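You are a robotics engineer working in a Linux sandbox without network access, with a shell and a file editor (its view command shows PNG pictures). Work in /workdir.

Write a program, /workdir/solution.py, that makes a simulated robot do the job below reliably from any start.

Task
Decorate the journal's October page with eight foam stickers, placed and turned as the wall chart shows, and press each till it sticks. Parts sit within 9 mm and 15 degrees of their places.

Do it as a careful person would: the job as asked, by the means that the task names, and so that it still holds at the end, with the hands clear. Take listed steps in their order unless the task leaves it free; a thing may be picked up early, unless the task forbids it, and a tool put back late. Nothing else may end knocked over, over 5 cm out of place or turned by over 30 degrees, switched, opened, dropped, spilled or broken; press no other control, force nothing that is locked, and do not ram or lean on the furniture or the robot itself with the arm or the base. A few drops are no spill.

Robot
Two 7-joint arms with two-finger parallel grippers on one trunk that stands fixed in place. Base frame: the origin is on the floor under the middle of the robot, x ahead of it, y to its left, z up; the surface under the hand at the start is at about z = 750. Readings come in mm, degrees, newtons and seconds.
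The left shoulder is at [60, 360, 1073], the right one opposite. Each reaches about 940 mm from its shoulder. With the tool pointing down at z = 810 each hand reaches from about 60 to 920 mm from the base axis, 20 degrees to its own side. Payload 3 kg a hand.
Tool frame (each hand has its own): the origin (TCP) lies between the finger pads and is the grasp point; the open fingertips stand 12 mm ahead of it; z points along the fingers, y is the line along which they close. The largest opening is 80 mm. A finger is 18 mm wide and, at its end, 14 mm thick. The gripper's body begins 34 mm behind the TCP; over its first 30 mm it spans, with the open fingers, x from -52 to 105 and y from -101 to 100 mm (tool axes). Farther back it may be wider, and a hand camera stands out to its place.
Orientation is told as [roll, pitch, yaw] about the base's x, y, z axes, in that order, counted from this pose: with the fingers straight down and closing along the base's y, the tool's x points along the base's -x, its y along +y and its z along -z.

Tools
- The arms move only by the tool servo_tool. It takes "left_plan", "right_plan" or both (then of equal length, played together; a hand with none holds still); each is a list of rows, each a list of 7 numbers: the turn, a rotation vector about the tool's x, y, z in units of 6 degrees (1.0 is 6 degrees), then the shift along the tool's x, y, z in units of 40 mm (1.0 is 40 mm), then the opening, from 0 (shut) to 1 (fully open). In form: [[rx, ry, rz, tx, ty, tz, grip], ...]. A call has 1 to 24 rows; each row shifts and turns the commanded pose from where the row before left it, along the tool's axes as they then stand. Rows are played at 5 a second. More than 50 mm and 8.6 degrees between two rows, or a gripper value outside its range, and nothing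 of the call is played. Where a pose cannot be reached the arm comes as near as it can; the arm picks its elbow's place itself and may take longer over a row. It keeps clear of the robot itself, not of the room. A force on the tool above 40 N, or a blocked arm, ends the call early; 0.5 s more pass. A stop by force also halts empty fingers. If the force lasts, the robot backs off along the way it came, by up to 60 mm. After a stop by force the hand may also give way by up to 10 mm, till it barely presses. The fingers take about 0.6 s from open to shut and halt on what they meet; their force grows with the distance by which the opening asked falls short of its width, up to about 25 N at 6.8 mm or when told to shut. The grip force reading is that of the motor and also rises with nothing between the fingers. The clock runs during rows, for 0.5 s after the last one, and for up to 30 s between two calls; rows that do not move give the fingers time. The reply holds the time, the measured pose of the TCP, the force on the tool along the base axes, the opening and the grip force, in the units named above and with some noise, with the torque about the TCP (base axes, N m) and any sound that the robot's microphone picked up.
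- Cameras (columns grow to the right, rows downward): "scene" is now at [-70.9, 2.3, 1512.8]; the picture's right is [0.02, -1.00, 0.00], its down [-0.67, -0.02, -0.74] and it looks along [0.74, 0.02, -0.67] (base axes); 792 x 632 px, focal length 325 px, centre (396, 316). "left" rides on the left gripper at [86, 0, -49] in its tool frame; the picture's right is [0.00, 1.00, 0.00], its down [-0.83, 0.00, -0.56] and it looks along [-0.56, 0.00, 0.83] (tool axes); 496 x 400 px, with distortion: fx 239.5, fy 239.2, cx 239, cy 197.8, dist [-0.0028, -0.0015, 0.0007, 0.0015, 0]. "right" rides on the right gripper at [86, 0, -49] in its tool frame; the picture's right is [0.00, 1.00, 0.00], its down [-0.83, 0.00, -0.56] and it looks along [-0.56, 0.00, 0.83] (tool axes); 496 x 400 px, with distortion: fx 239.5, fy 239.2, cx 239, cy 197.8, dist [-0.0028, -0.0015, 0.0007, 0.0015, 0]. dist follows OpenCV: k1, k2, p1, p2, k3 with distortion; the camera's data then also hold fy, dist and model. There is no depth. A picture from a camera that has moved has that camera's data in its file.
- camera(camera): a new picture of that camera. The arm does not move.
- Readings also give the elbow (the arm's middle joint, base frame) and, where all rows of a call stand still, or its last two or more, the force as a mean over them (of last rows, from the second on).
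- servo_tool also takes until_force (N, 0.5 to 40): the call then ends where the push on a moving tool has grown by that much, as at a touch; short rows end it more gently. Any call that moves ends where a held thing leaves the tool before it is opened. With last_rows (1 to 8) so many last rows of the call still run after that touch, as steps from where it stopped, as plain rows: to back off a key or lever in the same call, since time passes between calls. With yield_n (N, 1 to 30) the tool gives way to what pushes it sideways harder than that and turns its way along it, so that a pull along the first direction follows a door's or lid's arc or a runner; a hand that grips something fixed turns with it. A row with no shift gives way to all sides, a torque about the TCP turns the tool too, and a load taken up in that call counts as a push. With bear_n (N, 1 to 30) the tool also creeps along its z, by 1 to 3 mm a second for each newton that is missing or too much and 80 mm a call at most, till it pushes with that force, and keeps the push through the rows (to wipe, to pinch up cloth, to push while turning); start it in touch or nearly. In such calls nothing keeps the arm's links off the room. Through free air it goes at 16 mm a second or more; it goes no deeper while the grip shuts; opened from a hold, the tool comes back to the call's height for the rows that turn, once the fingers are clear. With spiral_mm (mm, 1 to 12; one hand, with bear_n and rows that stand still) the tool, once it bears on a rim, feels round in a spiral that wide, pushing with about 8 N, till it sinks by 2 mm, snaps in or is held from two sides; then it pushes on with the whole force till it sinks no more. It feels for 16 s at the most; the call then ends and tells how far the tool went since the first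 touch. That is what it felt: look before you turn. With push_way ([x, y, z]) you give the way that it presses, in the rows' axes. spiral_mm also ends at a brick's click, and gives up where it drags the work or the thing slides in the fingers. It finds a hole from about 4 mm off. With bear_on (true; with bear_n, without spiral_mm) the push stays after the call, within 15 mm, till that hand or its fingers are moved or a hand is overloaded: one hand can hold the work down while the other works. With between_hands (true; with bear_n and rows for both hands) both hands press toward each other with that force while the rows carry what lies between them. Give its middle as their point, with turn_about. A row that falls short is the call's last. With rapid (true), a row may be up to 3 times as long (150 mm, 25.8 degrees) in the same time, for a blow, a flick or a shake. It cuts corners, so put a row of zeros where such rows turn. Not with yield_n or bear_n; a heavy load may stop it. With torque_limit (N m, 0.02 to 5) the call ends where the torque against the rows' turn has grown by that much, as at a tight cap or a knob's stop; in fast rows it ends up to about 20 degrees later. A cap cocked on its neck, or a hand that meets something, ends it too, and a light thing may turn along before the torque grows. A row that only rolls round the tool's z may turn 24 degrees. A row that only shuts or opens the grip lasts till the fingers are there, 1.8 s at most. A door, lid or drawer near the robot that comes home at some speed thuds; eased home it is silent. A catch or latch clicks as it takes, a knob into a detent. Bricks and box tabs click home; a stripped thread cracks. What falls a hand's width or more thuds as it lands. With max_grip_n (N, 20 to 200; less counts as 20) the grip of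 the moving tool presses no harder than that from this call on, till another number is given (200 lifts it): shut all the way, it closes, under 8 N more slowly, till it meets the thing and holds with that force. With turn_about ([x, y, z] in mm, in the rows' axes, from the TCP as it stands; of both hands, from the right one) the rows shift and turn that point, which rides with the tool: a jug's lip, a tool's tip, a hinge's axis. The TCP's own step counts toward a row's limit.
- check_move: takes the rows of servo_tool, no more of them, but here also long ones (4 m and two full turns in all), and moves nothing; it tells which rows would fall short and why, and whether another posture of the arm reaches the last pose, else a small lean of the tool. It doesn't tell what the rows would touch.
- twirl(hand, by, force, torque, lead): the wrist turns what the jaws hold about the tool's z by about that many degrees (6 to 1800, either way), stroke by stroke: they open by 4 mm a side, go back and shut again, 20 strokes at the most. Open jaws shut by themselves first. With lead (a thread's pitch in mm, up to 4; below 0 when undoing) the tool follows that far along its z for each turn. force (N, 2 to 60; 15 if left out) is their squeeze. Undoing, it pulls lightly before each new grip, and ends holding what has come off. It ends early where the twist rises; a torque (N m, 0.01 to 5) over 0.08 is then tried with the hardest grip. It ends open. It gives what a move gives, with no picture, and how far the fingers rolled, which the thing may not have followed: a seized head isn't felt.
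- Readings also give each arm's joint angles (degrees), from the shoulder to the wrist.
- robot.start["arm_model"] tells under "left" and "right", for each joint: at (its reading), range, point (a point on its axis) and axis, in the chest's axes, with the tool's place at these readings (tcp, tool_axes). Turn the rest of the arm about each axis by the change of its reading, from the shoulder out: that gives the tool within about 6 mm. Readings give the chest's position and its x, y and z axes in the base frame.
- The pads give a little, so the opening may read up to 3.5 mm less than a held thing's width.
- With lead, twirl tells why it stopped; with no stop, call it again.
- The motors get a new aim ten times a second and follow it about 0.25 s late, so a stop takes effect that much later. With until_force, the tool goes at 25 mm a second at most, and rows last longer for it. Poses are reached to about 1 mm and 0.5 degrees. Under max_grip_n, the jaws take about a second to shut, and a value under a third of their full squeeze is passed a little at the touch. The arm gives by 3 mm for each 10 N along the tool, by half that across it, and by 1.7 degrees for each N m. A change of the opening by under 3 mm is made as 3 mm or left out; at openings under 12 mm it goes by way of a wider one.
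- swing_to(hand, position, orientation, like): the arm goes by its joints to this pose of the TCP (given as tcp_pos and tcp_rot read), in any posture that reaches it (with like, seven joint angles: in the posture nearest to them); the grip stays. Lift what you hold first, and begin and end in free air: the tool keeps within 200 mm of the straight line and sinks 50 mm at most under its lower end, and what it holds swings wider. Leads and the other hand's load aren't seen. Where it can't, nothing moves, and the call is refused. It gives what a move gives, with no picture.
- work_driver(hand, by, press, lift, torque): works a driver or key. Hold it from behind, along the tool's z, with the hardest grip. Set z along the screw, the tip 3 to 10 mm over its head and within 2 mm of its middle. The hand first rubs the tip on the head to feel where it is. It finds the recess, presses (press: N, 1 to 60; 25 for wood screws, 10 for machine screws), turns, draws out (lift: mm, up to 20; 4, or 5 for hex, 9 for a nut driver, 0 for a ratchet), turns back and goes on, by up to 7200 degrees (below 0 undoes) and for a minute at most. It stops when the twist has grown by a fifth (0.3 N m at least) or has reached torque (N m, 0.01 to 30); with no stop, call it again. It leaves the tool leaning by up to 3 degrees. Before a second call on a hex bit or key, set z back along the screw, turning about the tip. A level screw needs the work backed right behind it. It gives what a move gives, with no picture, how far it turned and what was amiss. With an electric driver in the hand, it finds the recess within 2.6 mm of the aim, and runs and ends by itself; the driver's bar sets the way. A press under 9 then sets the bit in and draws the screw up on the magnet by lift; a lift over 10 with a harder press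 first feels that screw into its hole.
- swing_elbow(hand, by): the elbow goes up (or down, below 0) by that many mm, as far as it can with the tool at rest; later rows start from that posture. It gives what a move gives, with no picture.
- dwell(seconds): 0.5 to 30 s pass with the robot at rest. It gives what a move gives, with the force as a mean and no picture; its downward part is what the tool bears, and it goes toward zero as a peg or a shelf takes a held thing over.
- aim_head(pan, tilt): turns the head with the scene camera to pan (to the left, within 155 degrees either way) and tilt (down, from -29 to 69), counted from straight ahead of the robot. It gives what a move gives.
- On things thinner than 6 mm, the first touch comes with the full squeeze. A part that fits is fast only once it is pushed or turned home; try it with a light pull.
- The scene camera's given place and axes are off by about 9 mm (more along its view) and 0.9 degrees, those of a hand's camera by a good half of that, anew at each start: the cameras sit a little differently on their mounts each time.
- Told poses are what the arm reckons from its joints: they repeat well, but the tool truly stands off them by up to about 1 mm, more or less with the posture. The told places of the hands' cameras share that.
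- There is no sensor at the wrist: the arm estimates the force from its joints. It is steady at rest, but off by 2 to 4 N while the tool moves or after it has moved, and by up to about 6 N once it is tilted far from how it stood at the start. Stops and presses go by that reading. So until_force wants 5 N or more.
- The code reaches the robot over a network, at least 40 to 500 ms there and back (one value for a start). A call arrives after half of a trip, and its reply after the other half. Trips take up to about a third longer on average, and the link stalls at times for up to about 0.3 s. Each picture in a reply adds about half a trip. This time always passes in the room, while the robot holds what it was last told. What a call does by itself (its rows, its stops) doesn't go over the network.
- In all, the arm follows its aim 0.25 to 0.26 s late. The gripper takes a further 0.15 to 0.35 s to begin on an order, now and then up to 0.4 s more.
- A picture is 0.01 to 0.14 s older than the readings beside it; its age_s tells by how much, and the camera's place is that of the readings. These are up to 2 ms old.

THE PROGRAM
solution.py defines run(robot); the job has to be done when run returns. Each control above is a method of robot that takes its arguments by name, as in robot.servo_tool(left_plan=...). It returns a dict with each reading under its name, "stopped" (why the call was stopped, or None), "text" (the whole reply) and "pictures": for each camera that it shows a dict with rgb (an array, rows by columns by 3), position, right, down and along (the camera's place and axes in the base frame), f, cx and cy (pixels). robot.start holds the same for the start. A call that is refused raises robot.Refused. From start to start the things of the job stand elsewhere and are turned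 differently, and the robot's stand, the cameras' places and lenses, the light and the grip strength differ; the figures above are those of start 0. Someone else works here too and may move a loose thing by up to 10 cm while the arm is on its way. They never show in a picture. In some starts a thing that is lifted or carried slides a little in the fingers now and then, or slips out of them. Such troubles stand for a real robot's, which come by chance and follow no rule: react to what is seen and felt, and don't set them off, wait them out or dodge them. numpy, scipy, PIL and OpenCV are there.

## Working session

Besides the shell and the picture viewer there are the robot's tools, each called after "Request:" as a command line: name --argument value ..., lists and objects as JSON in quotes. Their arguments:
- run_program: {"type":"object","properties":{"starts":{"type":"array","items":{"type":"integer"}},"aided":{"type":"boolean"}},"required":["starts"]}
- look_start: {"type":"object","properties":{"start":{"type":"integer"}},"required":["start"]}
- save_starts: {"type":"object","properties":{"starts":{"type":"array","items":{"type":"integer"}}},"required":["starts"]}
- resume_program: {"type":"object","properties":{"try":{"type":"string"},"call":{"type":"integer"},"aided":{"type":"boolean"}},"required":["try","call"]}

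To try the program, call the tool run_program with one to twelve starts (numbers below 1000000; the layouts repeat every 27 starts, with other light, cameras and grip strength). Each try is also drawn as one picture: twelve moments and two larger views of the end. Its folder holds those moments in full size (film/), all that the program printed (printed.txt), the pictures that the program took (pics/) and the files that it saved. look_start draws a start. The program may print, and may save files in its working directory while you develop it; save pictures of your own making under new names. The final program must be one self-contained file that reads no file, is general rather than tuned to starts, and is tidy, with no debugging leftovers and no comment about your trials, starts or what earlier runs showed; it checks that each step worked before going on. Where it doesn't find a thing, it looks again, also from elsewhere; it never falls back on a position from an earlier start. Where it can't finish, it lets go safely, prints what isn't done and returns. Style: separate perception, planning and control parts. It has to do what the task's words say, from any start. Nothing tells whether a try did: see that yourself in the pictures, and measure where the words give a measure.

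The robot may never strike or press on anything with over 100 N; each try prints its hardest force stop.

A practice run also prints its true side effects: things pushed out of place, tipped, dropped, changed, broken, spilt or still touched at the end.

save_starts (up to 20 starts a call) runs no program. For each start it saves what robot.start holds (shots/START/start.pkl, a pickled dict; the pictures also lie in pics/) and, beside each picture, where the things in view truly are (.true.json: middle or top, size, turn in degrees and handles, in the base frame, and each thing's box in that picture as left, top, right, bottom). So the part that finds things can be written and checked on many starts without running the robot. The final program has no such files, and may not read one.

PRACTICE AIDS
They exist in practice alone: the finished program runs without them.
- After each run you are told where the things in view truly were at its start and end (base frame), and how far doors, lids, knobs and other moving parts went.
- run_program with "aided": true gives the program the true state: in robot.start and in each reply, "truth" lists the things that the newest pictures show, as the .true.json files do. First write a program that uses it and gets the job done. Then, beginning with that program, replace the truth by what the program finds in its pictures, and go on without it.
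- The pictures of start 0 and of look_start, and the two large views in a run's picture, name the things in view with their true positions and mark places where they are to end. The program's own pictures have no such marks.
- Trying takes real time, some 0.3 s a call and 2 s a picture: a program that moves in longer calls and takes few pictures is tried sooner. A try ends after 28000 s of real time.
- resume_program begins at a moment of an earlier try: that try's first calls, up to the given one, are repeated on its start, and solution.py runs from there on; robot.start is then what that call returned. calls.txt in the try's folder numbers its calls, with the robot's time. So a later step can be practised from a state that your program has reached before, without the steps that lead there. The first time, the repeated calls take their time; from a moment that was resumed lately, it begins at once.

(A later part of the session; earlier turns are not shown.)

```bash
cd /workdir && cat parts/p0* && cat dev/t_outl3.py && cat dev/t_outl4.py && cat dev/ed.py
```

```text
"""Decorate the journal's October page with foam stickers, as the wall chart shows.

The chart is read with a hand camera: it gives the look, outline and place of every sticker
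and the lettering by which the page is recognised. Each sticker is then found, gripped by its
edges, laid on the page and measured there. When all lie right, each is pressed with a felt force.

Lengths are in mm, angles in degrees, forces in N; places are in the base frame unless said
otherwise. The parts of this file: geometry, perception, planning, control, and the job.
"""

from collections import Counter, defaultdict
from dataclasses import dataclass
from functools import cached_property, lru_cache
from itertools import chain, product
from typing import NamedTuple

import cv2
import numpy as np
from scipy import ndimage
from scipy.optimize import least_squares
from scipy.spatial import cKDTree
from scipy.spatial.transform import Rotation

HANDS = ("left", "right")
STICKER_COUNT = 8

# The things of the job.
TABLE_Z = 750.0
PAGE_SIZE = np.array([210.0, 140.0])   # from bottom to top, and across
PAGE_Z = TABLE_Z + 7.0                 # face of the page
RAIL_Z = TABLE_Z + 28.0                # top of the rack's rails
RAIL_WIDTH = 12.0
RACK_FLOOR_Z = TABLE_Z + 8.0
RACK_HALF_SIZE = 90.0
THICKNESS = 4.0                        # of a sticker
BORDER = 1.5                           # white rim of a sticker around what is seen of its print

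# The gripper, in tool axes.
FULL_OPENING = 80.0
TIP_REACH = 12.0                       # fingertips ahead of the TCP
FINGER_HALF_WIDTH = 9.0
FINGER_THICKNESS = 14.0
CAMERA_AT = np.array([86.0, 0.0, -49.2])
CAMERA_SLANT = 34.2                    # between the camera's view and the fingers


class Failure(Exception):
    """A step could not be done; the text says why."""


class OutOfReach(Failure):
    """An arm could not get to a pose, though it met nothing."""


class Impasse(Failure):
    """There is no use in trying the step again before something else has changed."""
exec(open('/workdir/dev/lib.py').read())
import os
if not os.path.exists('/tmp/charts.pkl'):
    C=[]
    for d in sorted(glob.glob('/workdir/runs/02[34678]_*')):
        for f in run_pics(d)[:9]:
            v=picview(f)
            if v.pose[4]<-40 and v.tcp[0]>800 and 'left' in f and (c:=find_chart_frame(v)) is not None: C.append((f,c)); break
    pickle.dump(C,open('/tmp/charts.pkl','wb'))
C=pickle.load(open('/tmp/charts.pkl','rb'))
DT=[-10,0,20,0,0,-20,0,20]; TRUE=np.array([(47,43),(31,32),(33,30),(43,24),(30,24),(30,26),(28,28),(24,31)])
R=[read_chart(picview(f),c) for f,c in C]; print(len(R),sum(r is None for r in R)); R=[r[0] for r in R if r]
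H=heading(np.arange(0,360,5.)); S=8; ims=[]
def px(p): return np.int32(np.c_[240-p[:,1]*S,240-p[:,0]*S])
for i in range(8):
    O=[r[i].outline+r[i].goal.xy for r in R]; m=np.mean([r[i].goal.xy for r in R],0)
    O=[r[i].outline for r in R]
    sz=np.array([np.ptp(turned(o,DT[i]),axis=0) for o in O]); sup=np.array([(o@H.T).max(0) for o in O])
    print('%-14s size err %s sd %s  worst support range %.1f'%(NAMES[i],sz.mean(0)-TRUE[i],sz.std(0),np.ptp(sup,axis=0).max()))
    im=np.full((480,480,3),255,np.uint8)
    for o in O: cv2.polylines(im,[px(o)],True,(0,0,255),1)
    ims.append(im)
cv2.imwrite('view/outl.png',cv2.resize(np.vstack([np.hstack(ims[:4]),np.hstack(ims[4:])]),None,fx=0.75,fy=0.75,interpolation=cv2.INTER_AREA))
exec(open('/workdir/dev/lib.py').read())
C=pickle.load(open('/tmp/charts.pkl','rb')); ims=[]
for f,c in C[::2]:
    v=picview(f); colour,ink=flattened(v.colour,c),flattened(v.ink,c); st,_=read_chart(v,c)
    g=flattened(v.logs.mean(2),c)
    bh=cv2.morphologyEx(cv2.GaussianBlur(g,(0,0),1.0),cv2.MORPH_BLACKHAT,disc(5*FINE))
    printed=printed_area(colour,ink); bare=cv2.dilate(np.uint8(printed),disc(16*FINE))==0; bare[:10]=bare[-10:]=False; bare[:,:10]=bare[:,-10:]=False
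    print(f.split('/')[3][:14],'noise %.3f %.3f'%tuple(np.percentile(bh[bare],[50,99.5])),end=' | ')
    r,q=np.int32(st[0].pattern.middle)
    im=np.uint8(np.clip(bh[r:r+58,q-56:q+2][::-1,::-1]/0.08*255,0,255)); ims.append(cv2.resize(im,None,fx=4,fy=4,interpolation=cv2.INTER_NEAREST))
cv2.imwrite('view/outl.png',np.vstack([np.hstack(ims[i:i+7]) for i in (0,7,14)]))
def sub(f,a,b,n=1):
    f='/workdir/parts/'+f if not f.startswith('/') else f
    import glob
    f=glob.glob(f+'*')[0]
    s=open(f).read(); assert s.count(a)>=1,(f,a); assert n==0 or s.count(a)==1,(f,a,'many'); open(f,'w').write(s.replace(a,b))
def between(f,start,end,new):
    import glob
    f=glob.glob('/workdir/parts/'+f+'*')[0]
    s=open(f).read(); i=s.index(start); j=s.index(end,i) if end else len(s); open(f,'w').write(s[:i]+new+s[j:])
```

```bash
cd /workdir && cat parts/p6*
```

```text
# ---------------------------------------------------------------------------------------------
# Planning: what the arms can reach and where they fit
# ---------------------------------------------------------------------------------------------

SHOULDER = {"left": np.array([60.0, 360.0, 1073.0]), "right": np.array([60.0, -360.0, 1073.0])}
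PARKED = {"left": np.array([585.0, 570.0, 1030.0, 0.0, 0.0]),
          "right": np.array([585.0, -570.0, 1030.0, 0.0, 0.0])}
PARKED_JOINTS = [-22.0, 5.0, 0.0, 120.0, 0.0, 55.0, -22.0]
MIDDLE_TWIST = {"left": -45.0, "right": 45.0}   # of the last joint's range, from the arm's plane
MOST_TWIST = 152.0
UPPER_ARM, FOREARM, FOREARM_KINK = 326.6, 392.8, 12.1
WRIST_HEIGHT, WRIST_OFFSET = 207.0, 88.0
LEAST_STRETCH, MOST_STRETCH = 300.0, 712.0      # from shoulder to wrist
TILTS = (0.0, 8.0, -8.0, 14.0, -14.0, 20.0, -20.0, 25.0, -25.0, 32.0, 40.0)
CARRY_Z = RAIL_Z + 34.0


def box_surface(low, high):
    spans = [np.linspace(a, b, int(np.ceil((b - a) / 16.0)) + 1) for a, b in zip(low, high)]
    points = np.array(list(product(*spans)))
    return points[np.any((points == low) | (points == high), 1)]


# The hand's surface in tool axes: body, side box, camera and its stalk, flange, button housing.
HAND_POINTS = np.concatenate([
    box_surface((-23, -102, -108), (23, 102, -34)),
    box_surface((-52, -16, -80), (-28, 16, -45)),
    box_surface((74, -22, -84), (106, 22, -52)),
    box_surface((28, -5, -92), (76, 5, -78)),
    *(at_height(45.0 * heading(np.arange(0.0, 360.0, 20.0)), z) for z in (-105, -125, -145, -165)),
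    box_surface((-36, -90, -160), (36, -45, -110)),
])
# The fingers with what they may hold, and their tips, which may pass closer over the rack.
FINGER_POINTS = box_surface((-22, -54, -34), (22, 54, -4))
TIP_POINTS = box_surface((-16, -54, TIP_REACH), (16, 54, TIP_REACH))


def subdivided(waypoints, most_mm, most_degrees):
    """Poses along straight legs between waypoints, the first left out."""
    poses = []
    for start, end in zip(waypoints, waypoints[1:]):
        count = max(np.linalg.norm((end - start)[:3]) / most_mm,
                    np.linalg.norm((end - start)[3:]) / most_degrees, 1)
        poses.extend(np.linspace(start, end, int(np.ceil(count)) + 1)[1:])
    return np.array(poses)


def twist_of(hand, poses):
    return poses[..., 3] - bearing(poses[..., :2] - SHOULDER[hand][:2]) - MIDDLE_TWIST[hand]


def within_twist(hand, poses):
    """The same poses, with whole turns added to their yaw as the last joint needs them."""
    twist = twist_of(hand, poses)
    return poses + (wrapped(twist) - twist)[..., None] * [0, 0, 0, 1, 0]


def posture(hand, poses):
    """With the elbow up: the wrist's place, the forearm's direction, and the wrist's bend."""
    pointing = tool_axes(poses)[..., 2]
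    above = poses[:, :3] - WRIST_HEIGHT * pointing
    forearm = level = unit((above - SHOULDER[hand]) * [1, 1, 0])
    for _ in range(3):
        ahead = forearm + 0.5 * level
        ahead = unit(ahead - np.sum(ahead * pointing, 1, keepdims=True) * pointing)
        wrist = above - WRIST_OFFSET * ahead
        span = wrist - SHOULDER[hand]
        stretch = np.linalg.norm(span, axis=1)
        cosine = (FOREARM ** 2 + stretch ** 2 - UPPER_ARM ** 2) / (2 * FOREARM * stretch)
        dip = (np.arccos(np.clip(cosine, -1, 1)) - np.arcsin(span[:, 2] / stretch)
               + np.radians(FOREARM_KINK))
        level = unit(span * [1, 1, 0])
        forearm = level * np.cos(dip)[:, None] - np.outer(np.sin(dip), [0, 0, 1])
    return wrist, forearm, np.degrees(np.arcsin(np.sum(forearm * ahead, 1)))


def reach_costs(hand, poses):
    """0 for poses that are comfortably reached, infinite for those that aren't reached."""
    wrist, _, bend = posture(hand, poses)
    stretch = np.linalg.norm(wrist - SHOULDER[hand], axis=1)
    twist = np.abs(twist_of(hand, poses))
    excesses = [stretch - MOST_STRETCH + 22, LEAST_STRETCH + 22 - stretch, 15 - bend,
                twist - MOST_TWIST + 15]
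    cost = np.sum((np.maximum(excesses, 0) / 15) ** 2, 0)
    reached = (LEAST_STRETCH < stretch) & (stretch < MOST_STRETCH)
    reached &= (bend > -12) & (twist < MOST_TWIST)
    other_hand = PARKED[hand][:2] * [1, -1]
    reached &= np.linalg.norm(poses[:, :2] - other_hand, axis=1) > 300
    return np.where(reached, cost, np.inf)


def clearances(hand, poses, obstacles, points=HAND_POINTS):
    """Least distance of hand, wrist and forearm from what stands on the desk."""
    axes = tool_axes(poses)
    surface = poses[:, None, :3] + points @ axes.transpose(0, 2, 1)
    wrist, forearm, _ = posture(hand, poses)
    balls = [(poses[:, :3] - WRIST_HEIGHT * axes[..., 2], 52), (wrist, 62),
             (wrist - 90 * forearm, 70), (wrist - 180 * forearm, 75)]
    return np.min([obstacles.gap(surface).min(1)]
                  + [obstacles.gap(middle) - radius for middle, radius in balls], 0)


def travel_clearances(hand, poses, obstacles):
    """The same with the fingers, whose tips keep some more room over tall things."""
    tips = poses[:, None, :3] + TIP_POINTS @ tool_axes(poses).transpose(0, 2, 1)
    tips[..., 2] = np.maximum(tips[..., 2] - 18.0, RAIL_Z + 40.0)
    return np.minimum(clearances(hand, poses, obstacles, np.r_[HAND_POINTS, FINGER_POINTS]),
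                      obstacles.gap(tips).min(1))


def pose_costs(hand, poses, obstacles, measure=clearances):
    cost = reach_costs(hand, poses)
    reached = np.isfinite(cost)
    gap = measure(hand, poses[reached], obstacles)
    cost[reached] += np.where(gap > 2, (np.maximum(18 - gap, 0) / 8) ** 3, np.inf)
    return cost


def room_below(poses, obstacles):
    """How far the TCP is from standing over anything taller than the rack."""
    return obstacles.gap(at_height(poses[:, :2], RAIL_Z + 25.0))


def level_route(hand, start, goal, obstacles, floor, margin, berth):
    """Waypoints up to a height, around what stands in the way, and down; or None.

    The hand keeps a margin from all things, and what it holds a berth from being over tall
    ones. Near an end of the route, it need not do better than that end itself.
    """
    first, last = ends = np.array([raised(end, max(floor - end[2], 0.0)) for end in (start, goal)])
    end_gaps = travel_clearances(hand, ends, obstacles)
    berth = min(berth, *room_below(ends, obstacles) - 1.5)
    strained = np.isinf(reach_costs(hand, ends))

    def passable(one, other):
        poses = subdivided([one, other], 15.0, 6.0)
        from_ends = np.linalg.norm(poses[:, None, :3] - ends[:, :3], axis=2)
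        needed = np.minimum(margin, np.min(end_gaps - 1.5 + 0.1 * from_ends, 1))
        excused = np.any(from_ends[:, strained] < 100.0, 1)
        return (np.all(np.isfinite(reach_costs(hand, poses)) | excused)
                and room_below(poses, obstacles).min() >= berth
                and np.all(travel_clearances(hand, poses, obstacles) >= needed))

    if passable(first, last):
        return [first, last, goal]
    rings = (radius * heading(np.arange(0.0, 360.0, 45.0)) for radius in (60, 130, 210, 300))
    shifts = np.pad(np.r_[[[0.0, 0.0]], *rings], ((0, 0), (0, 3)))
    exits = [pose for pose in first + shifts if passable(first, pose)]
    entries = [pose for pose in last + shifts if passable(pose, last)]
    routes = [[first, one, other, last, goal] for one, other in product(exits, entries)]
    routes.sort(key=lambda route: np.linalg.norm(np.diff(route, axis=0)[:, :3], axis=1).sum())
    return next((route for route in routes if passable(route[1], route[2])), None)


def plan_route(hand, start, goal, obstacles, carrying):
    """Waypoints from one pose to another, as low as the things on the desk allow."""
    berth, over_all = 12.0 if carrying else -np.inf, obstacles.highest + 60.0
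    for limits in ((CARRY_Z, 25.0, berth), (CARRY_Z, 14.0, berth), (CARRY_Z + 40, 14.0, berth),
                   (over_all - 65, 14.0, berth), (over_all, 14.0, berth),
                   (over_all, 14.0, -np.inf), (CARRY_Z + 40, 5.0, -np.inf)):
        route = level_route(hand, start, goal, obstacles, *limits)
        if route:
            return route
    raise OutOfReach(f"the {hand} arm has no free way")


def aimed_poses(target, distance, yaws, tilts):
    """Poses whose camera has the target at this distance, in the part that no finger hides."""
    poses = np.pad(grid(yaws, tilts).reshape(-1, 2), ((0, 0), (3, 0)))
    slant = np.radians(CAMERA_SLANT - 9.0 - poses[:, 4])
    sight = np.c_[heading(poses[:, 3]) * np.sin(slant)[:, None], -np.cos(slant)]
    poses[:, :3] = target - distance * sight - tool_axes(poses) @ CAMERA_AT
    return poses


def plan_view(hand, target, distance, obstacles, like, steadiness=0.3):
    """Cost and pose of a steep, clear view of a point, turned not far from a given pose."""
    yaws = like[3] + np.arange(-180.0, 180.0, 15.0)
    tilts = np.r_[like[4], np.arange(-15.0, 31.0, 10.0)]
    farther = np.array([1.0, 1.2, 1.45])
    poses = np.concatenate([aimed_poses(target, distance * by, yaws, tilts) for by in farther])
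    poses = within_twist(hand, poses)
    cost = pose_costs(hand, poses, obstacles, travel_clearances)
    cost += np.repeat(4.0 * (farther - 1), len(poses) // len(farther))
    cost += ((CAMERA_SLANT - 9.0 - poses[:, 4]) / 30) ** 2
    cost += steadiness * np.abs(poses[:, 3:] - like[3:]) @ [1 / 60, 1 / 20]
    eyes = poses[:, :3] + tool_axes(poses) @ CAMERA_AT
    sight_lines = target + np.linspace(0.25, 0.95, 12)[:, None, None] * (eyes - target)
    cost += 3.0 * np.clip(1.0 - obstacles.gap(sight_lines).min(0) / 15.0, 0.0, 1.0)
    cost[poses[:, 2] < target[2] + 50] = np.inf
    return cost.min(), poses[cost.argmin()]


# ---------------------------------------------------------------------------------------------
# Planning: how the fingers meet a sticker
# ---------------------------------------------------------------------------------------------

PICK_PLAY = 4.5      # between a finger that comes down and the sticker beside it
RELEASE_PLAY = 2.0   # the same when the finger leaves
SQUASH = 6.0         # the most by which the opening asked falls short of a sticker's width
DEPTHS = (0.0, 2.5, 5.0, 7.5)     # of the fingertips under a sticker that they take
LIFTS = (0.0, THICKNESS + 1.0)    # of fingertips that let go: on the page, or over neighbours
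PAD_SWELL = 1.5      # by which a pad stands out behind its tip, where deep grips hold
TOPPLING_TILT = 80.0
TOPPLING_Z = TABLE_Z + 56.0       # as low as the gripper's body then allows
STROKE = 175.0                    # the way of a hand that lets a sticker topple

# A contact: the TCP's place and the hand's yaw in the sticker's axes, the hand's tilt, how deep
# the fingers go under the sticker, the span that they must clear, and the sticker's width
# between the pads.
CONTACT = np.dtype([(name, float) for name in
                    ("x", "y", "yaw", "tilt", "depth", "span", "width", "cost")])


def tip_span(tilt, height):
    """From where to where a finger reaches ahead of the TCP, up to a height over its tip."""
    angle = np.radians(np.maximum(np.abs(tilt), 1e-3))
    edge = FINGER_HALF_WIDTH * np.cos(angle) - TIP_REACH * np.sin(angle)
    near = edge - np.minimum(height / np.tan(angle), 2 * FINGER_HALF_WIDTH * np.cos(angle))
    far = edge + height * np.tan(angle)
    return np.where(tilt >= 0, [near, far], [-far, -near])


def tilt_cost(tilt):
    return (tilt / (22.0 if tilt > 0 else 16.0)) ** 2


def flanks(outline, yaw):
    """Functions for how far a sticker reaches to the left and to the right of a hand's heading."""
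    ahead, left = turned(outline, -yaw).T
    order = np.roll(np.arange(len(ahead)), -ahead.argmin())
    split = ahead[order].argmax()
    sides = sorted((order[:split + 1], order[:split - 1:-1]), key=lambda side: -left[side].mean())
    return [lambda at, side=side, sign=sign: np.interp(at, ahead[side], sign * left[side])
            for side, sign in zip(sides, (1, -1))]


def holding_costs(sides, swivelled, stations):
    """For pads at rows of stations along the flanks: how readily the sticker gets out of them."""
    bearing_at, slopes, lengths, width = [], [], [], 0.0
    for flank in sides:
        reach = flank(stations)
        dent = np.maximum(reach - reach.max(1, keepdims=True) + 2.0, 0)
        share = dent / dent.sum(1, keepdims=True)
        bearing_at.append(np.sum(share * stations, 1))
        slopes.append(np.sum(share * (flank(stations + 1) - flank(stations - 1)) / 2, 1))
        lengths.append(dent.mean(1) / 2.0 * np.ptp(stations[0]))
        width += reach.max(1)
    skew = (bearing_at[0] - bearing_at[1]) / np.maximum(width, 1.0)
    slide = np.maximum(np.abs(slopes[0] + skew), np.abs(slopes[1] - skew))
    narrowest = np.min([one(stations).max(1) + other(stations).max(1)
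                        for one, other in swivelled], 0)
    cost = ((slide / 0.2) ** 2 + 1.85 * np.maximum(width - narrowest, 0)
            + 1.0 - np.max(lengths, 0) / 24 - np.min(lengths, 0) / 36)
    cost = (cost + ndimage.maximum_filter1d(cost, 5)) / 2    # the hand may be a little off
    return cost + 1.5 * np.maximum(cost - 2.0, 0) + (np.mean(bearing_at, 0) / 10) ** 2


@lru_cache(maxsize=None)
def grip_contacts(side):
    """Edge grips all round a sticker: across its middle, and deep ones also toward its ends."""
    contacts, middles = [], np.arange(-18.0, 18.1, 1.5)
    across_middle, *toward_ends = (np.abs(middles - middle) <= reach for middle, reach in
                                   ((0, 6), (-10, 1), (10, 1), (-14, 1), (14, 1)))
    for yaw in np.arange(0.0, 360.0, 6.0):
        left, right = flanks(side.outline, yaw)
        swivelled = [flanks(side.outline, yaw + by) for by in (-10, -5, 5, 10)]
        ahead = turned(side.outline, -yaw)[:, 0]
        off_the_end = (middles < ahead.min() + 6.0) | (middles > ahead.max() - 6.0)
        for tilt, depth in product(TILTS, DEPTHS):
            # Where nothing supports an edge, only a pad that reaches under it can hold it.
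            pad = np.linspace(*tip_span(tilt, depth - 1.0 if depth else 2.5), 13)
            tcps = middles - pad.mean()
            costs = holding_costs((left, right), swivelled, tcps[:, None] + pad)
            for part in [across_middle, *(toward_ends if depth else [])]:
                allowed = np.where(part & ~off_the_end, costs, np.inf)
                cost, tcp = allowed.min(), tcps[allowed.argmin()]
                if cost > (20.0 if part is across_middle else 6.0):
                    continue
                reaches = left(tcp + pad).max(), right(tcp + pad).max()
                aside = (reaches[0] - reaches[1]) / 2
                swept = tcp + np.linspace(*tip_span(tilt, depth + 4.5) + [-1.5, 1.5], 13)
                span = 2 * max(left(swept).max() - aside, right(swept).max() + aside)
                contacts.append((*turned([tcp, aside], yaw), yaw, tilt, depth,
                                 span + 2 * PAD_SWELL * (depth > 0), sum(reaches),
                                 cost + tilt_cost(tilt) + 0.04 * depth * (depth - 11.5)))
    return np.rec.array(contacts, CONTACT)


def press_contacts():
    """Ways to set the shut fingertips on a sticker's middle, or close to it."""
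    ways = product(np.arange(0.0, 360.0, 6.0), TILTS, (0.0, -3.0, 3.0, -6.0, 6.0))
    return np.rec.array([(*turned([aside - tip_span(tilt, 0.5).mean(), 0.0], yaw), yaw, tilt,
                          0, 0, 0, tilt_cost(tilt) + (aside / 4.0) ** 2)
                         for yaw, tilt, aside in ways], CONTACT)


def contact_poses(hand, contacts, place):
    """Poses of these contacts, with the fingertips level with the sticker's underside."""
    xy = place.outward(np.stack([contacts.x, contacts.y], -1))
    z = place.z - THICKNESS + tip_depth(contacts.tilt)
    poses = np.stack([xy[..., 0], xy[..., 1], z, place.turn + contacts.yaw, contacts.tilt], -1)
    return within_twist(hand, poses)


def finger_costs(contacts, poses, clutter, play):
    """Cost of bringing the fingertips close to low things, given as points on their tops."""
    tips = poses[:, 2:3] - tip_depth(poses[:, 4:])
    near = np.linalg.norm(clutter[:, :2] - poses[:, :2].mean(0), axis=1) < 70
    clutter = clutter[near & (clutter[:, 2] > tips.min() + 1.0)]
    ahead, left = np.moveaxis(turned(clutter[:, :2] - poses[:, None, :2], -poses[:, 3:4]), -1, 0)
    over_tips = clutter[:, 2] - tips
    back, front = tip_span(poses[:, 4:], np.maximum(over_tips, 0.0) + 0.5)
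    inner = (contacts.width[:, None] - SQUASH) / 2
    outer = contacts.span[:, None] / 2 + play + FINGER_THICKNESS
    gaps = np.max([back - ahead, ahead - front, inner - np.abs(left), np.abs(left) - outer], 0)
    gap = np.where(over_tips > 1.0, gaps, np.inf).min(1, initial=10.0)
    return np.where(gap > 0.5, (np.maximum(5.0 - gap, 0) / 2) ** 2, 40.0 - 5.0 * gap)


class Surroundings(NamedTuple):
    obstacles: Obstacles
    clutter: np.ndarray     # points on the tops of the low things that the fingers must keep off


def on_rail(place):
    return abs(place.z - RAIL_Z - THICKNESS) < 0.01


def picking_costs(hand, grips, place, around):
    """Only on a rail can the fingers reach under a sticker, which gives the surer hold.

    A leaning sticker is taken where both its edges are equally high.
    """
    poses = contact_poses(hand, grips, place)
    poses[:, 2] -= grips.depth
    cost = pose_costs(hand, poses, around.obstacles)
    fits = np.isfinite(cost)
    if fits.any():
        cost[fits] += finger_costs(grips[fits], poses[fits], around.clutter, PICK_PLAY)
    cost += (heading(poses[:, 3]) @ [place.lean_x, place.lean_y] / 10.0) ** 2
    if on_rail(place):
        return cost + (grips.depth == 0) * (3.0 + (grips.tilt / 12.0) ** 2)
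    return np.where(grips.depth == 0, cost, np.inf)


def release_costs(grips, poses, around):
    """For each of the lifts: the cost of letting go there, with the fall that follows."""
    return np.array([finger_costs(grips, raised(poses, lift), around.clutter, RELEASE_PLAY)
                     + lift * (lift + 2 * grips.depth) / 30.0 for lift in LIFTS])


def laying_costs(hand, grips, place, around):
    poses = contact_poses(hand, grips, place)
    cost = pose_costs(hand, poses, around.obstacles)
    fits = np.isfinite(cost)
    if fits.any():
        cost[fits] += release_costs(grips[fits], poses[fits], around).min(0)
    return cost


def toppling_costs(hand, grips, place):
    """A sticker doesn't get upright in a hand that took it with its camera raised."""
    twist = twist_of(hand, contact_poses(hand, grips, place))
    return np.where(grips.tilt <= 0, (twist / 100.0) ** 4, np.inf)


def upright_over(poses):
    """Where the hand is tilted before a stroke, and raised again after it."""
    return raised(poses, 60.0) * [1, 1, 1, 1, 0]


def plan_stroke(hand, start, spots, taken, obstacles):
    """The ends of a backward stroke with nearly level fingers over one of some spots.

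    It runs across the arm's plane, which keeps the wrist off the table; and beside the things
    that have taken places there, but not so far from them that the table might end.
    """
    strokes, costs, things = [], [], cKDTree(taken)
    for spot, aside in product(spots, (-120, -105, -90, -75, -60, 60, 75, 90, 105, 120)):
        yaw = bearing(spot - SHOULDER[hand][:2]) + aside
        middle = within_twist(hand, np.r_[spot, TOPPLING_Z, yaw, TOPPLING_TILT])
        poses = middle + np.outer(np.linspace(-0.5, 0.5, 5), np.r_[STROKE * heading(yaw), 0, 0, 0])
        room, wrist = things.query(poses[1:, :2])[0], posture(hand, poses)[0][-1]
        excesses = [70.0 - room.min(), room.max() - 170.0, 200.0 - wrist[0],
                    np.linalg.norm(wrist - SHOULDER[hand]) - MOST_STRETCH + 80.0,
                    np.abs(twist_of(hand, poses)).max() - 110.0, abs(abs(aside) - 90.0) / 3]
        strokes.append(poses[[0, -1]])
        costs.append(pose_costs(hand, np.r_[poses, upright_over(poses)], obstacles).max()
                     + np.sum((np.maximum(excesses, 0) / 15) ** 2)
                     + np.linalg.norm(poses[0, :2] - start[:2]) / 200)
    if not np.isfinite(min(costs)):
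        raise Failure("there is no room to turn it over")
    return strokes[np.argmin(costs)]


class Choice(NamedTuple):
    cost: float
    hand: str
    contact: np.record


def cheapest(costs, contacts):
    """The best of the contacts, given their costs for each hand."""
    return min((Choice(cost.min(), hand, contacts[cost.argmin()]) for hand, cost in costs.items()),
               key=lambda choice: choice.cost)


RELAY_COST = 1.2


def plan_transfer(grips, at_source, at_end, rests, around, most_cost):
    """The grip for a sticker's next move, from each hand's costs at its source and at its end.

    Where no grip suits both, the sticker is first laid on one of the resting places; that place
    is returned too, else None.
    """
    def leg(known, other_costs, rest, keep):
        choices = []
        for hand in HANDS:
            best = np.argsort(known[hand])[:keep]
            cost = known[hand][best] + other_costs(hand, grips[best], rest, around)
            choices.append(cheapest({hand: cost}, grips[best]))
        return min(choices, key=lambda choice: choice.cost)

    firsts = {hand: grips.cost + at_source[hand] for hand in HANDS}
    seconds = {hand: np.where(grips.depth, np.inf, grips.cost + at_end[hand]) for hand in HANDS}
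    direct = cheapest({hand: firsts[hand] + at_end[hand] for hand in HANDS}, grips)
    total, best = direct.cost, (direct, None)
    least = RELAY_COST + sum(min(map(np.min, costs.values())) for costs in (firsts, seconds))
    for rest in rests:
        if total <= least + 0.3:
            break
        first = leg(firsts, laying_costs, rest, 40)
        cost = RELAY_COST + first.cost + leg(seconds, picking_costs, rest, 30).cost
        if cost < total:
            total, best = cost, (first, rest)
    if total >= most_cost:
        raise Impasse("no grip on it is within reach and clear of other things")
    return best
```

```bash
cd /workdir && sed -n 1,360p parts/p8*
```

```text
# ---------------------------------------------------------------------------------------------
# The job
# ---------------------------------------------------------------------------------------------

HOVER = 35.0                  # height over a sticker of the last look before touching it
CLOSE_ENOUGH = (4.0, 6.0)     # offset and turn at which a sticker is left where it lies
GOOD_ENOUGH = (6.0, 10.0)     # the same, once it has been moved several times
TOLERANCE = (9.0, 15.0)
PRESS_FORCE, PRESS_SECONDS = 9.0, 2.0
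LEAST_LEAN = 12.0             # a sticker that seems to lean less is handled as a level one
CLEAR_COST = 25.0             # a dearer move would bring the fingers onto something
MOVES_IN_A_ROW, MOST_MOVES, MOST_VAIN_HUNTS = 5, 14, 3    # for each sticker
ROUNDS = 4


def within(offset, limits):
    return offset[0] <= limits[0] and offset[1] <= limits[1]


class Desk:
    """What is known of the things on the desk."""

    def __init__(self, obstacles, page):
        self.obstacles, self.page = obstacles, page
        self.places = {}     # of the stickers, where they were last seen or let go
        self.rack = None

    def on_page(self, place, margin=0.0):
        over = np.all(np.abs(self.page.inward(place.xy)) < PAGE_SIZE / 2 + margin)
        return over and place.z < RAIL_Z

    def page_moved_to(self, page):
        for sticker, place in self.places.items():
            if self.on_page(place):
                self.places[sticker] = page.carrying(place.relative_to(self.page))
        self.page = page

    def rack_moved(self, seen):
        """Follow the rack after some of the untouched stickers on it, and those after the rack."""
        self.rack.follow(seen)
        for sticker, home in self.rack.homes.items():
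            self.places[sticker] = seen.get(sticker, self.rack.place.carrying(home))

    def grounds(self, point, reach):
        """The heights that a sticker can rest on within reach of a point."""
        page, rack = (np.abs(thing.inward(point)) for thing in (self.page, self.rack.place))
        heights = [TABLE_Z]
        if np.all(page < PAGE_SIZE / 2 + reach) or np.all(rack < RACK_HALF_SIZE + reach):
            heights.append(PAGE_Z)
        if np.all(rack < RACK_HALF_SIZE + reach):
            heights.append(RAIL_Z)
        return heights

    def settled(self, sticker, place):
        """A roughly measured place, corrected by what the sticker must be resting on."""
        if place.lean < LEAST_LEAN:
            place = Place(*place[:4])
        error = min(sticker.lowest_at(place) - np.array(self.grounds(place.xy, 10.0)), key=abs)
        return place._replace(z=place.z - error) if abs(error) < 6.0 else place

    def gripping_place(self, sticker):
        """Where the fingers go for a sticker: for a leaning one, well down toward its foot."""
        place = self.places[sticker]
        if not place.lean:
            return place
        xy = self.rack.beside_rails(place.xy, 14.0) if self.rack.covers(place.xy) else place.xy
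        normal = place.tipping[:, 2]
        face_z = place.z - normal[:2] @ (xy - place.xy) / normal[2]
        return Place(*xy, max(sticker.lowest_at(place) + THICKNESS, face_z - 8.0), *place[3:])

    def around(self, handled):
        """What is in the way when a sticker is handled."""
        spine = PAGE_SIZE[1] / 2
        facing_page = grid(np.arange(-105.0, 106.0, 3.0), np.arange(spine + 1, spine + 40, 4.0))
        this_page = grid(np.linspace(-0.5, 0.5, 53), np.linspace(-0.5, 0.5, 35)) * PAGE_SIZE
        points = [self.rack.tops(),
                  at_height(self.page.outward(this_page.reshape(-1, 2)), self.page.z),
                  at_height(self.page.outward(facing_page.reshape(-1, 2)), self.page.z + 8.0)]
        for sticker, place in self.places.items():
            if sticker is not handled:
                rings = np.r_[sticker.outline[::3], 0.5 * sticker.outline[::12]]
                points.append(place.on_face(turned(rings, place.turn)))
        return Surroundings(self.obstacles, np.concatenate(points))

    def raised_things(self, handled):
        clutter = self.around(handled).clutter
        return clutter[np.abs(clutter[:, 2] - self.page.z) > 1.0, :2]

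    def goal_is_free(self, sticker):
        room = np.float32(self.page.carrying(sticker.goal).outward(sticker.face.outline))
        return not any(cv2.intersectConvexConvex(room, np.float32(place.outward(other.outline)))[0]
                       for other, place in self.places.items() if other is not sticker)

    def table_spots(self):
        """Points of the table before the journal."""
        ahead = -PAGE_SIZE[0] / 2 - np.array([75.0, 110.0, 145.0])
        return self.page.outward(grid(ahead, np.arange(-240.0, 121.0, 40.0)).reshape(-1, 2))

    def resting_places(self, sticker, lettering):
        """Free places on the page where a sticker can be laid to be gripped anew."""
        spots = grid(np.arange(-80.0, 81.0, 8.0), np.arange(-44.0, 45.0, 8.0)).reshape(-1, 2)
        taken = np.r_[self.page.inward(self.raised_things(sticker)), lettering.points[::20]]
        room = cKDTree(taken).query(spots)[0] - np.linalg.norm(sticker.outline, axis=1).max()
        room = np.minimum(room, 8.0) - 0.01 * np.linalg.norm(spots - [-50, -20], axis=1)
        chosen = []
        for spot in spots[np.argsort(-room)[:np.sum(room > -2.0)]]:
            if all(np.linalg.norm(spot - other) > 35 for other in chosen):
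                chosen.append(spot)
        return [self.page.carrying(Place(*spot, THICKNESS, turn))
                for spot in chosen[:4] for turn in (0, 30, -30, 60, -60, 90, -90, 135, -135, 180)]


def places_to_look(middle):
    """A point, then points around it, the nearest first."""
    offsets = grid(*[170.0 * np.arange(-3, 4)] * 2).reshape(-1, 2)
    points = middle + offsets[np.argsort(np.linalg.norm(offsets, axis=1), kind="stable")]
    return [point for point in points if 380 < point[0] < 950 and abs(point[1]) < 500]


class Job:
    def __init__(self, robot):
        self.arms = {hand: Arm(robot, hand) for hand in HANDS}
        self.working = None
        self.desk = self.lettering = None
        self.stickers = []
        self.penalties = defaultdict(float)    # sticker's side -> added costs of its grips
        self.lost = set()      # stickers whose place and height must be found anew
        self.ways = {}         # sticker -> points that it was carried over, the last first
        self.moves, self.vain_hunts = Counter(), Counter()
        self.placed, self.pressed = set(), set()
        self.troubles = {}

    # --- moving ---

    def go(self, arm, pose, pace=40.0):
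        arm.follow(plan_route(arm.hand, arm.pose, pose, self.desk.obstacles, arm.holding), pace)

    def travel(self, hand, pose):
        """Take an empty hand to a pose, with the other one out of the way."""
        arm = self.arms[hand]
        if self.working != hand or arm.wound_up:
            self.park()
        self.working = hand
        try:
            self.go(arm, pose)
        except OutOfReach:
            self.park()
            self.working = hand
            self.go(arm, pose)
        return arm

    def park(self):
        """Take the working hand aside, and unwind its arm there."""
        arm = self.arms.get(self.working)
        if arm is None:
            return
        try:
            self.go(arm, PARKED[arm.hand])
        except OutOfReach:
            if np.linalg.norm(arm.pose[:3] - PARKED[arm.hand][:3]) > 100.0:
                raise
        if arm.wound_up or np.linalg.norm(arm.pose - PARKED[arm.hand]) > 5.0:
            arm.swing_home()
        self.working = None

    def with_change_of_arm(self, hand, cost):
        return cost + (0.0 if hand == self.working else 0.7)

    def overview(self, point, z, distance):
        """A steep view of a point of the desk by the better placed arm; None if out of reach."""
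        plans = {hand: plan_view(hand, np.r_[point, z], distance, self.desk.obstacles, arm.pose)
                 for hand, arm in self.arms.items()}
        hand = min(HANDS, key=lambda hand: self.with_change_of_arm(hand, plans[hand][0]))
        cost, pose = plans[hand]
        if not np.isfinite(cost):
            return None
        self.arms[hand].set_opening(FULL_OPENING)
        try:
            return self.travel(hand, pose).look()
        except OutOfReach:
            return None

    # --- getting ready ---

    def face_wall(self, arm):
        """Yield views of the wall ahead from several places."""
        side = np.sign(SHOULDER[arm.hand][1])
        for x, y, z in ((680, 250, 1100), (680, 80, 1100), (640, 420, 1100), (600, 200, 1220),
                        (660, 330, 1040), (620, 130, 1040), (600, 500, 1160)):
            arm.follow([np.array([x, side * y, z, 0.0, CAMERA_SLANT - 90.0])])
            yield arm.look()

    def calibrate(self, arm):
        """Measure how the camera sits, from views that show each pad against the bare wall."""
        arm.set_opening(FULL_OPENING)
        marks = {}
        for view in self.face_wall(arm):
            marks = {side: pad_marks(view, side) or marks.get(side) for side in (-1, 1)}
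            mount = measure_mount(view, marks) if all(marks.values()) else None
            if mount is not None:
                arm.mount = mount
                return
        raise Failure(f"the {arm.hand} camera doesn't show the finger pads")

    def study_chart(self, arm):
        """Find the chart, judge its distance from two views, and read it from close by."""
        for far in self.face_wall(arm):
            far_corners = find_chart_frame(far)
            if far_corners is None:
                continue
            closer = 70.0 * unit(far.rays(far_corners).mean(0))
            arm.follow([raised(arm.pose + np.r_[closer, 0, 0], 20.0)])
            near = arm.look()
            near_corners = find_chart_frame(near)
            if near_corners is None:
                continue
            frame = triangulate([far, near], [far_corners, near_corners])
            distance = max(np.ptp(frame[:, 2]) * near.lens[1, 1] / 250.0, 220.0)
            for farther, aside in ((1.0, 0.0), (1.1, 50.0), (1.25, -50.0)):
                eye = frame.mean(0) + [-farther * distance, aside, 0.23 * farther * distance]
                pose = np.r_[eye - arm.axes @ CAMERA_AT, arm.pose[3:]]
                if np.isfinite(reach_costs(arm.hand, pose[None])[0]):
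                    arm.follow([pose])
                    view = arm.look()
                    corners = find_chart_frame(view)
                    chart = None if corners is None else read_chart(view, corners)
                    if chart:
                        return chart
        return None

    def scan(self, arm, point):
        """A view of the desk around a point from well above, and the stereo points in it."""
        middle = aimed_poses(np.r_[point, TABLE_Z], 390.0, [0.0], [10.0])[0]
        views = []
        for step in ((0, 0), (0, 40), (-40, 0), (0, -40), (40, 0)):
            arm.follow([middle + np.r_[step, 0, 0, 0]])
            views.append(arm.look())
        return views[0], stereo_points(views)

    def prepare(self):
        for arm in self.arms.values():
            arm.follow([raised(arm.pose, max(1050.0 - arm.pose[2], 0.0)), PARKED[arm.hand]])
        chart, scans = None, []
        for hand, point in (("left", (640, 180)), ("right", (700, -120))):
            arm = self.arms[hand]
            self.calibrate(arm)
            chart = chart or self.study_chart(arm)
            scans.append(self.scan(arm, point))
            arm.follow([PARKED[hand]])
        if not chart:
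            raise Failure("the wall chart couldn't be read")
        self.stickers, self.lettering = chart
        views, points = zip(*scans)
        ahead = views[0].on_level([views[0].lens[:2, 2]], PAGE_Z)[0]
        self.desk = Desk(Obstacles(np.concatenate(points)), Place(*ahead, PAGE_Z, 0.0))
        if not self.note_page(views[0], reach=220.0):
            self.see_page()
        self.find_rack(views[::-1])

    def stickers_around(self, point):
        """The places of the stickers that lie at the rails' height around a point."""
        places = {}
        for distance in (240.0, 290.0, 200.0):
            view = self.overview(point, RAIL_Z, distance)
            for sticker in self.stickers if view else ():
                seen = sticker.pattern.search(view, Place(*point, RAIL_Z + THICKNESS, 0.0), 140)
                if seen and seen.score > sticker.pattern.sure_score:
                    places[sticker] = seen.place
            if len(places) in (0, STICKER_COUNT):
                break
            point = np.mean([place.xy for place in places.values()], 0)
        return places

    def find_rack(self, views):
        """Note where the stickers lie on the first green thing that carries most of them."""
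        middle = np.mean([view.eye[:2] for view in views], 0)
        others = (self.overview(point, RAIL_Z, 330.0) for point in places_to_look(middle))
        for view in filter(None, chain(views, others)):
            for patch in green_patches(view):
                places = self.stickers_around(patch)
                if len(places) > STICKER_COUNT // 2:
                    self.desk.rack = Rack(places)
                    self.lost = set(self.stickers) - set(places)
                    self.desk.places = places | dict.fromkeys(self.lost, self.desk.rack.place)
                    return
        raise Failure("the rack with the stickers wasn't found")

    # --- looking ---

    def note_page(self, view, reach=130.0):
        page = self.desk.page
        seen = (self.lettering.search(view, page, 15, 8) if reach < 200 else None) \
            or self.lettering.search(view, page, reach, 45)
        if seen:
            self.desk.page_moved_to(seen.place)
        return bool(seen)

    def see_page(self):
        """Measure the page's place; returns a view of the whole page."""
        for point in places_to_look(self.desk.page.xy):
            view = self.overview(point, PAGE_Z, 240.0)
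            if view and self.note_page(view):
                if np.linalg.norm(self.desk.page.xy - point) < 25:
                    return view
                return self.see_page()
        raise Failure("the October page wasn't found")

    def note_rack(self, view, rack):
        """Look for the untouched stickers on a rack at this place, and follow it if they show."""
        homes = self.desk.rack.homes
        found = {sticker: sticker.pattern.search(view, rack.carrying(home), 20, 30)
                 for sticker, home in homes.items()}
        seen = {sticker: sighting.place for sticker, sighting in found.items() if sighting}
        if len(seen) > len(homes) / 2:
            self.desk.rack_moved(seen)

    def locate(self, sticker):
        """Measure a sticker's place, and that of the page or rack that it lies on."""
        desk = self.desk
        if desk.on_page(desk.places[sticker], margin=10.0):
            view = self.see_page()
        else:
            view = self.overview(desk.places[sticker].xy, desk.places[sticker].z, 220.0)
            if view:
                self.note_rack(view, desk.rack.place)
        seen = None
        if view and sticker not in self.lost:
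            seen = sticker.pattern.search(view, desk.places[sticker], 10, 30)
        if seen:
            desk.places[sticker] = seen.place
        else:
            self.find_again(sticker)
        return desk.places[sticker]

    def find_again(self, sticker):
        """Find a lost sticker; if it moved along with the rack, follow the rack too."""
        desk = self.desk
        self.lost.add(sticker)
        place, view = self.hunt(sticker)
        self.lost.discard(sticker)
        home = desk.rack.homes.get(sticker)
        if home and place.z > RAIL_Z and place.lean < LEAST_LEAN:
            self.note_rack(view, place.carrying(Place(0, 0, 0, 0).relative_to(home)))
        desk.places[sticker] = desk.settled(sticker, place)
        if home and not within(place.offset_from(desk.rack.place.carrying(home)), (4.0, 8.0)):
            del desk.rack.homes[sticker]

    def hunt(self, sticker):
        """Look for a sticker along its last way and all around; returns its place and a view."""
        desk, last = self.desk, self.desk.places[sticker].xy
        if self.vain_hunts[sticker] >= MOST_VAIN_HUNTS:
            raise Impasse("it wasn't found")
        likely = [*self.ways.get(sticker, []), last, desk.rack.place.xy, desk.page.xy]
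        visited = []
        for point in chain(likely, places_to_look(last)):
            # The sticker sheets beyond the journal show the same pictures.
            if np.all(desk.page.inward(point) > PAGE_SIZE / 2 * [-1.5, 1]) or any(
                    np.linalg.norm(point - other) < 80 for other in visited):
```

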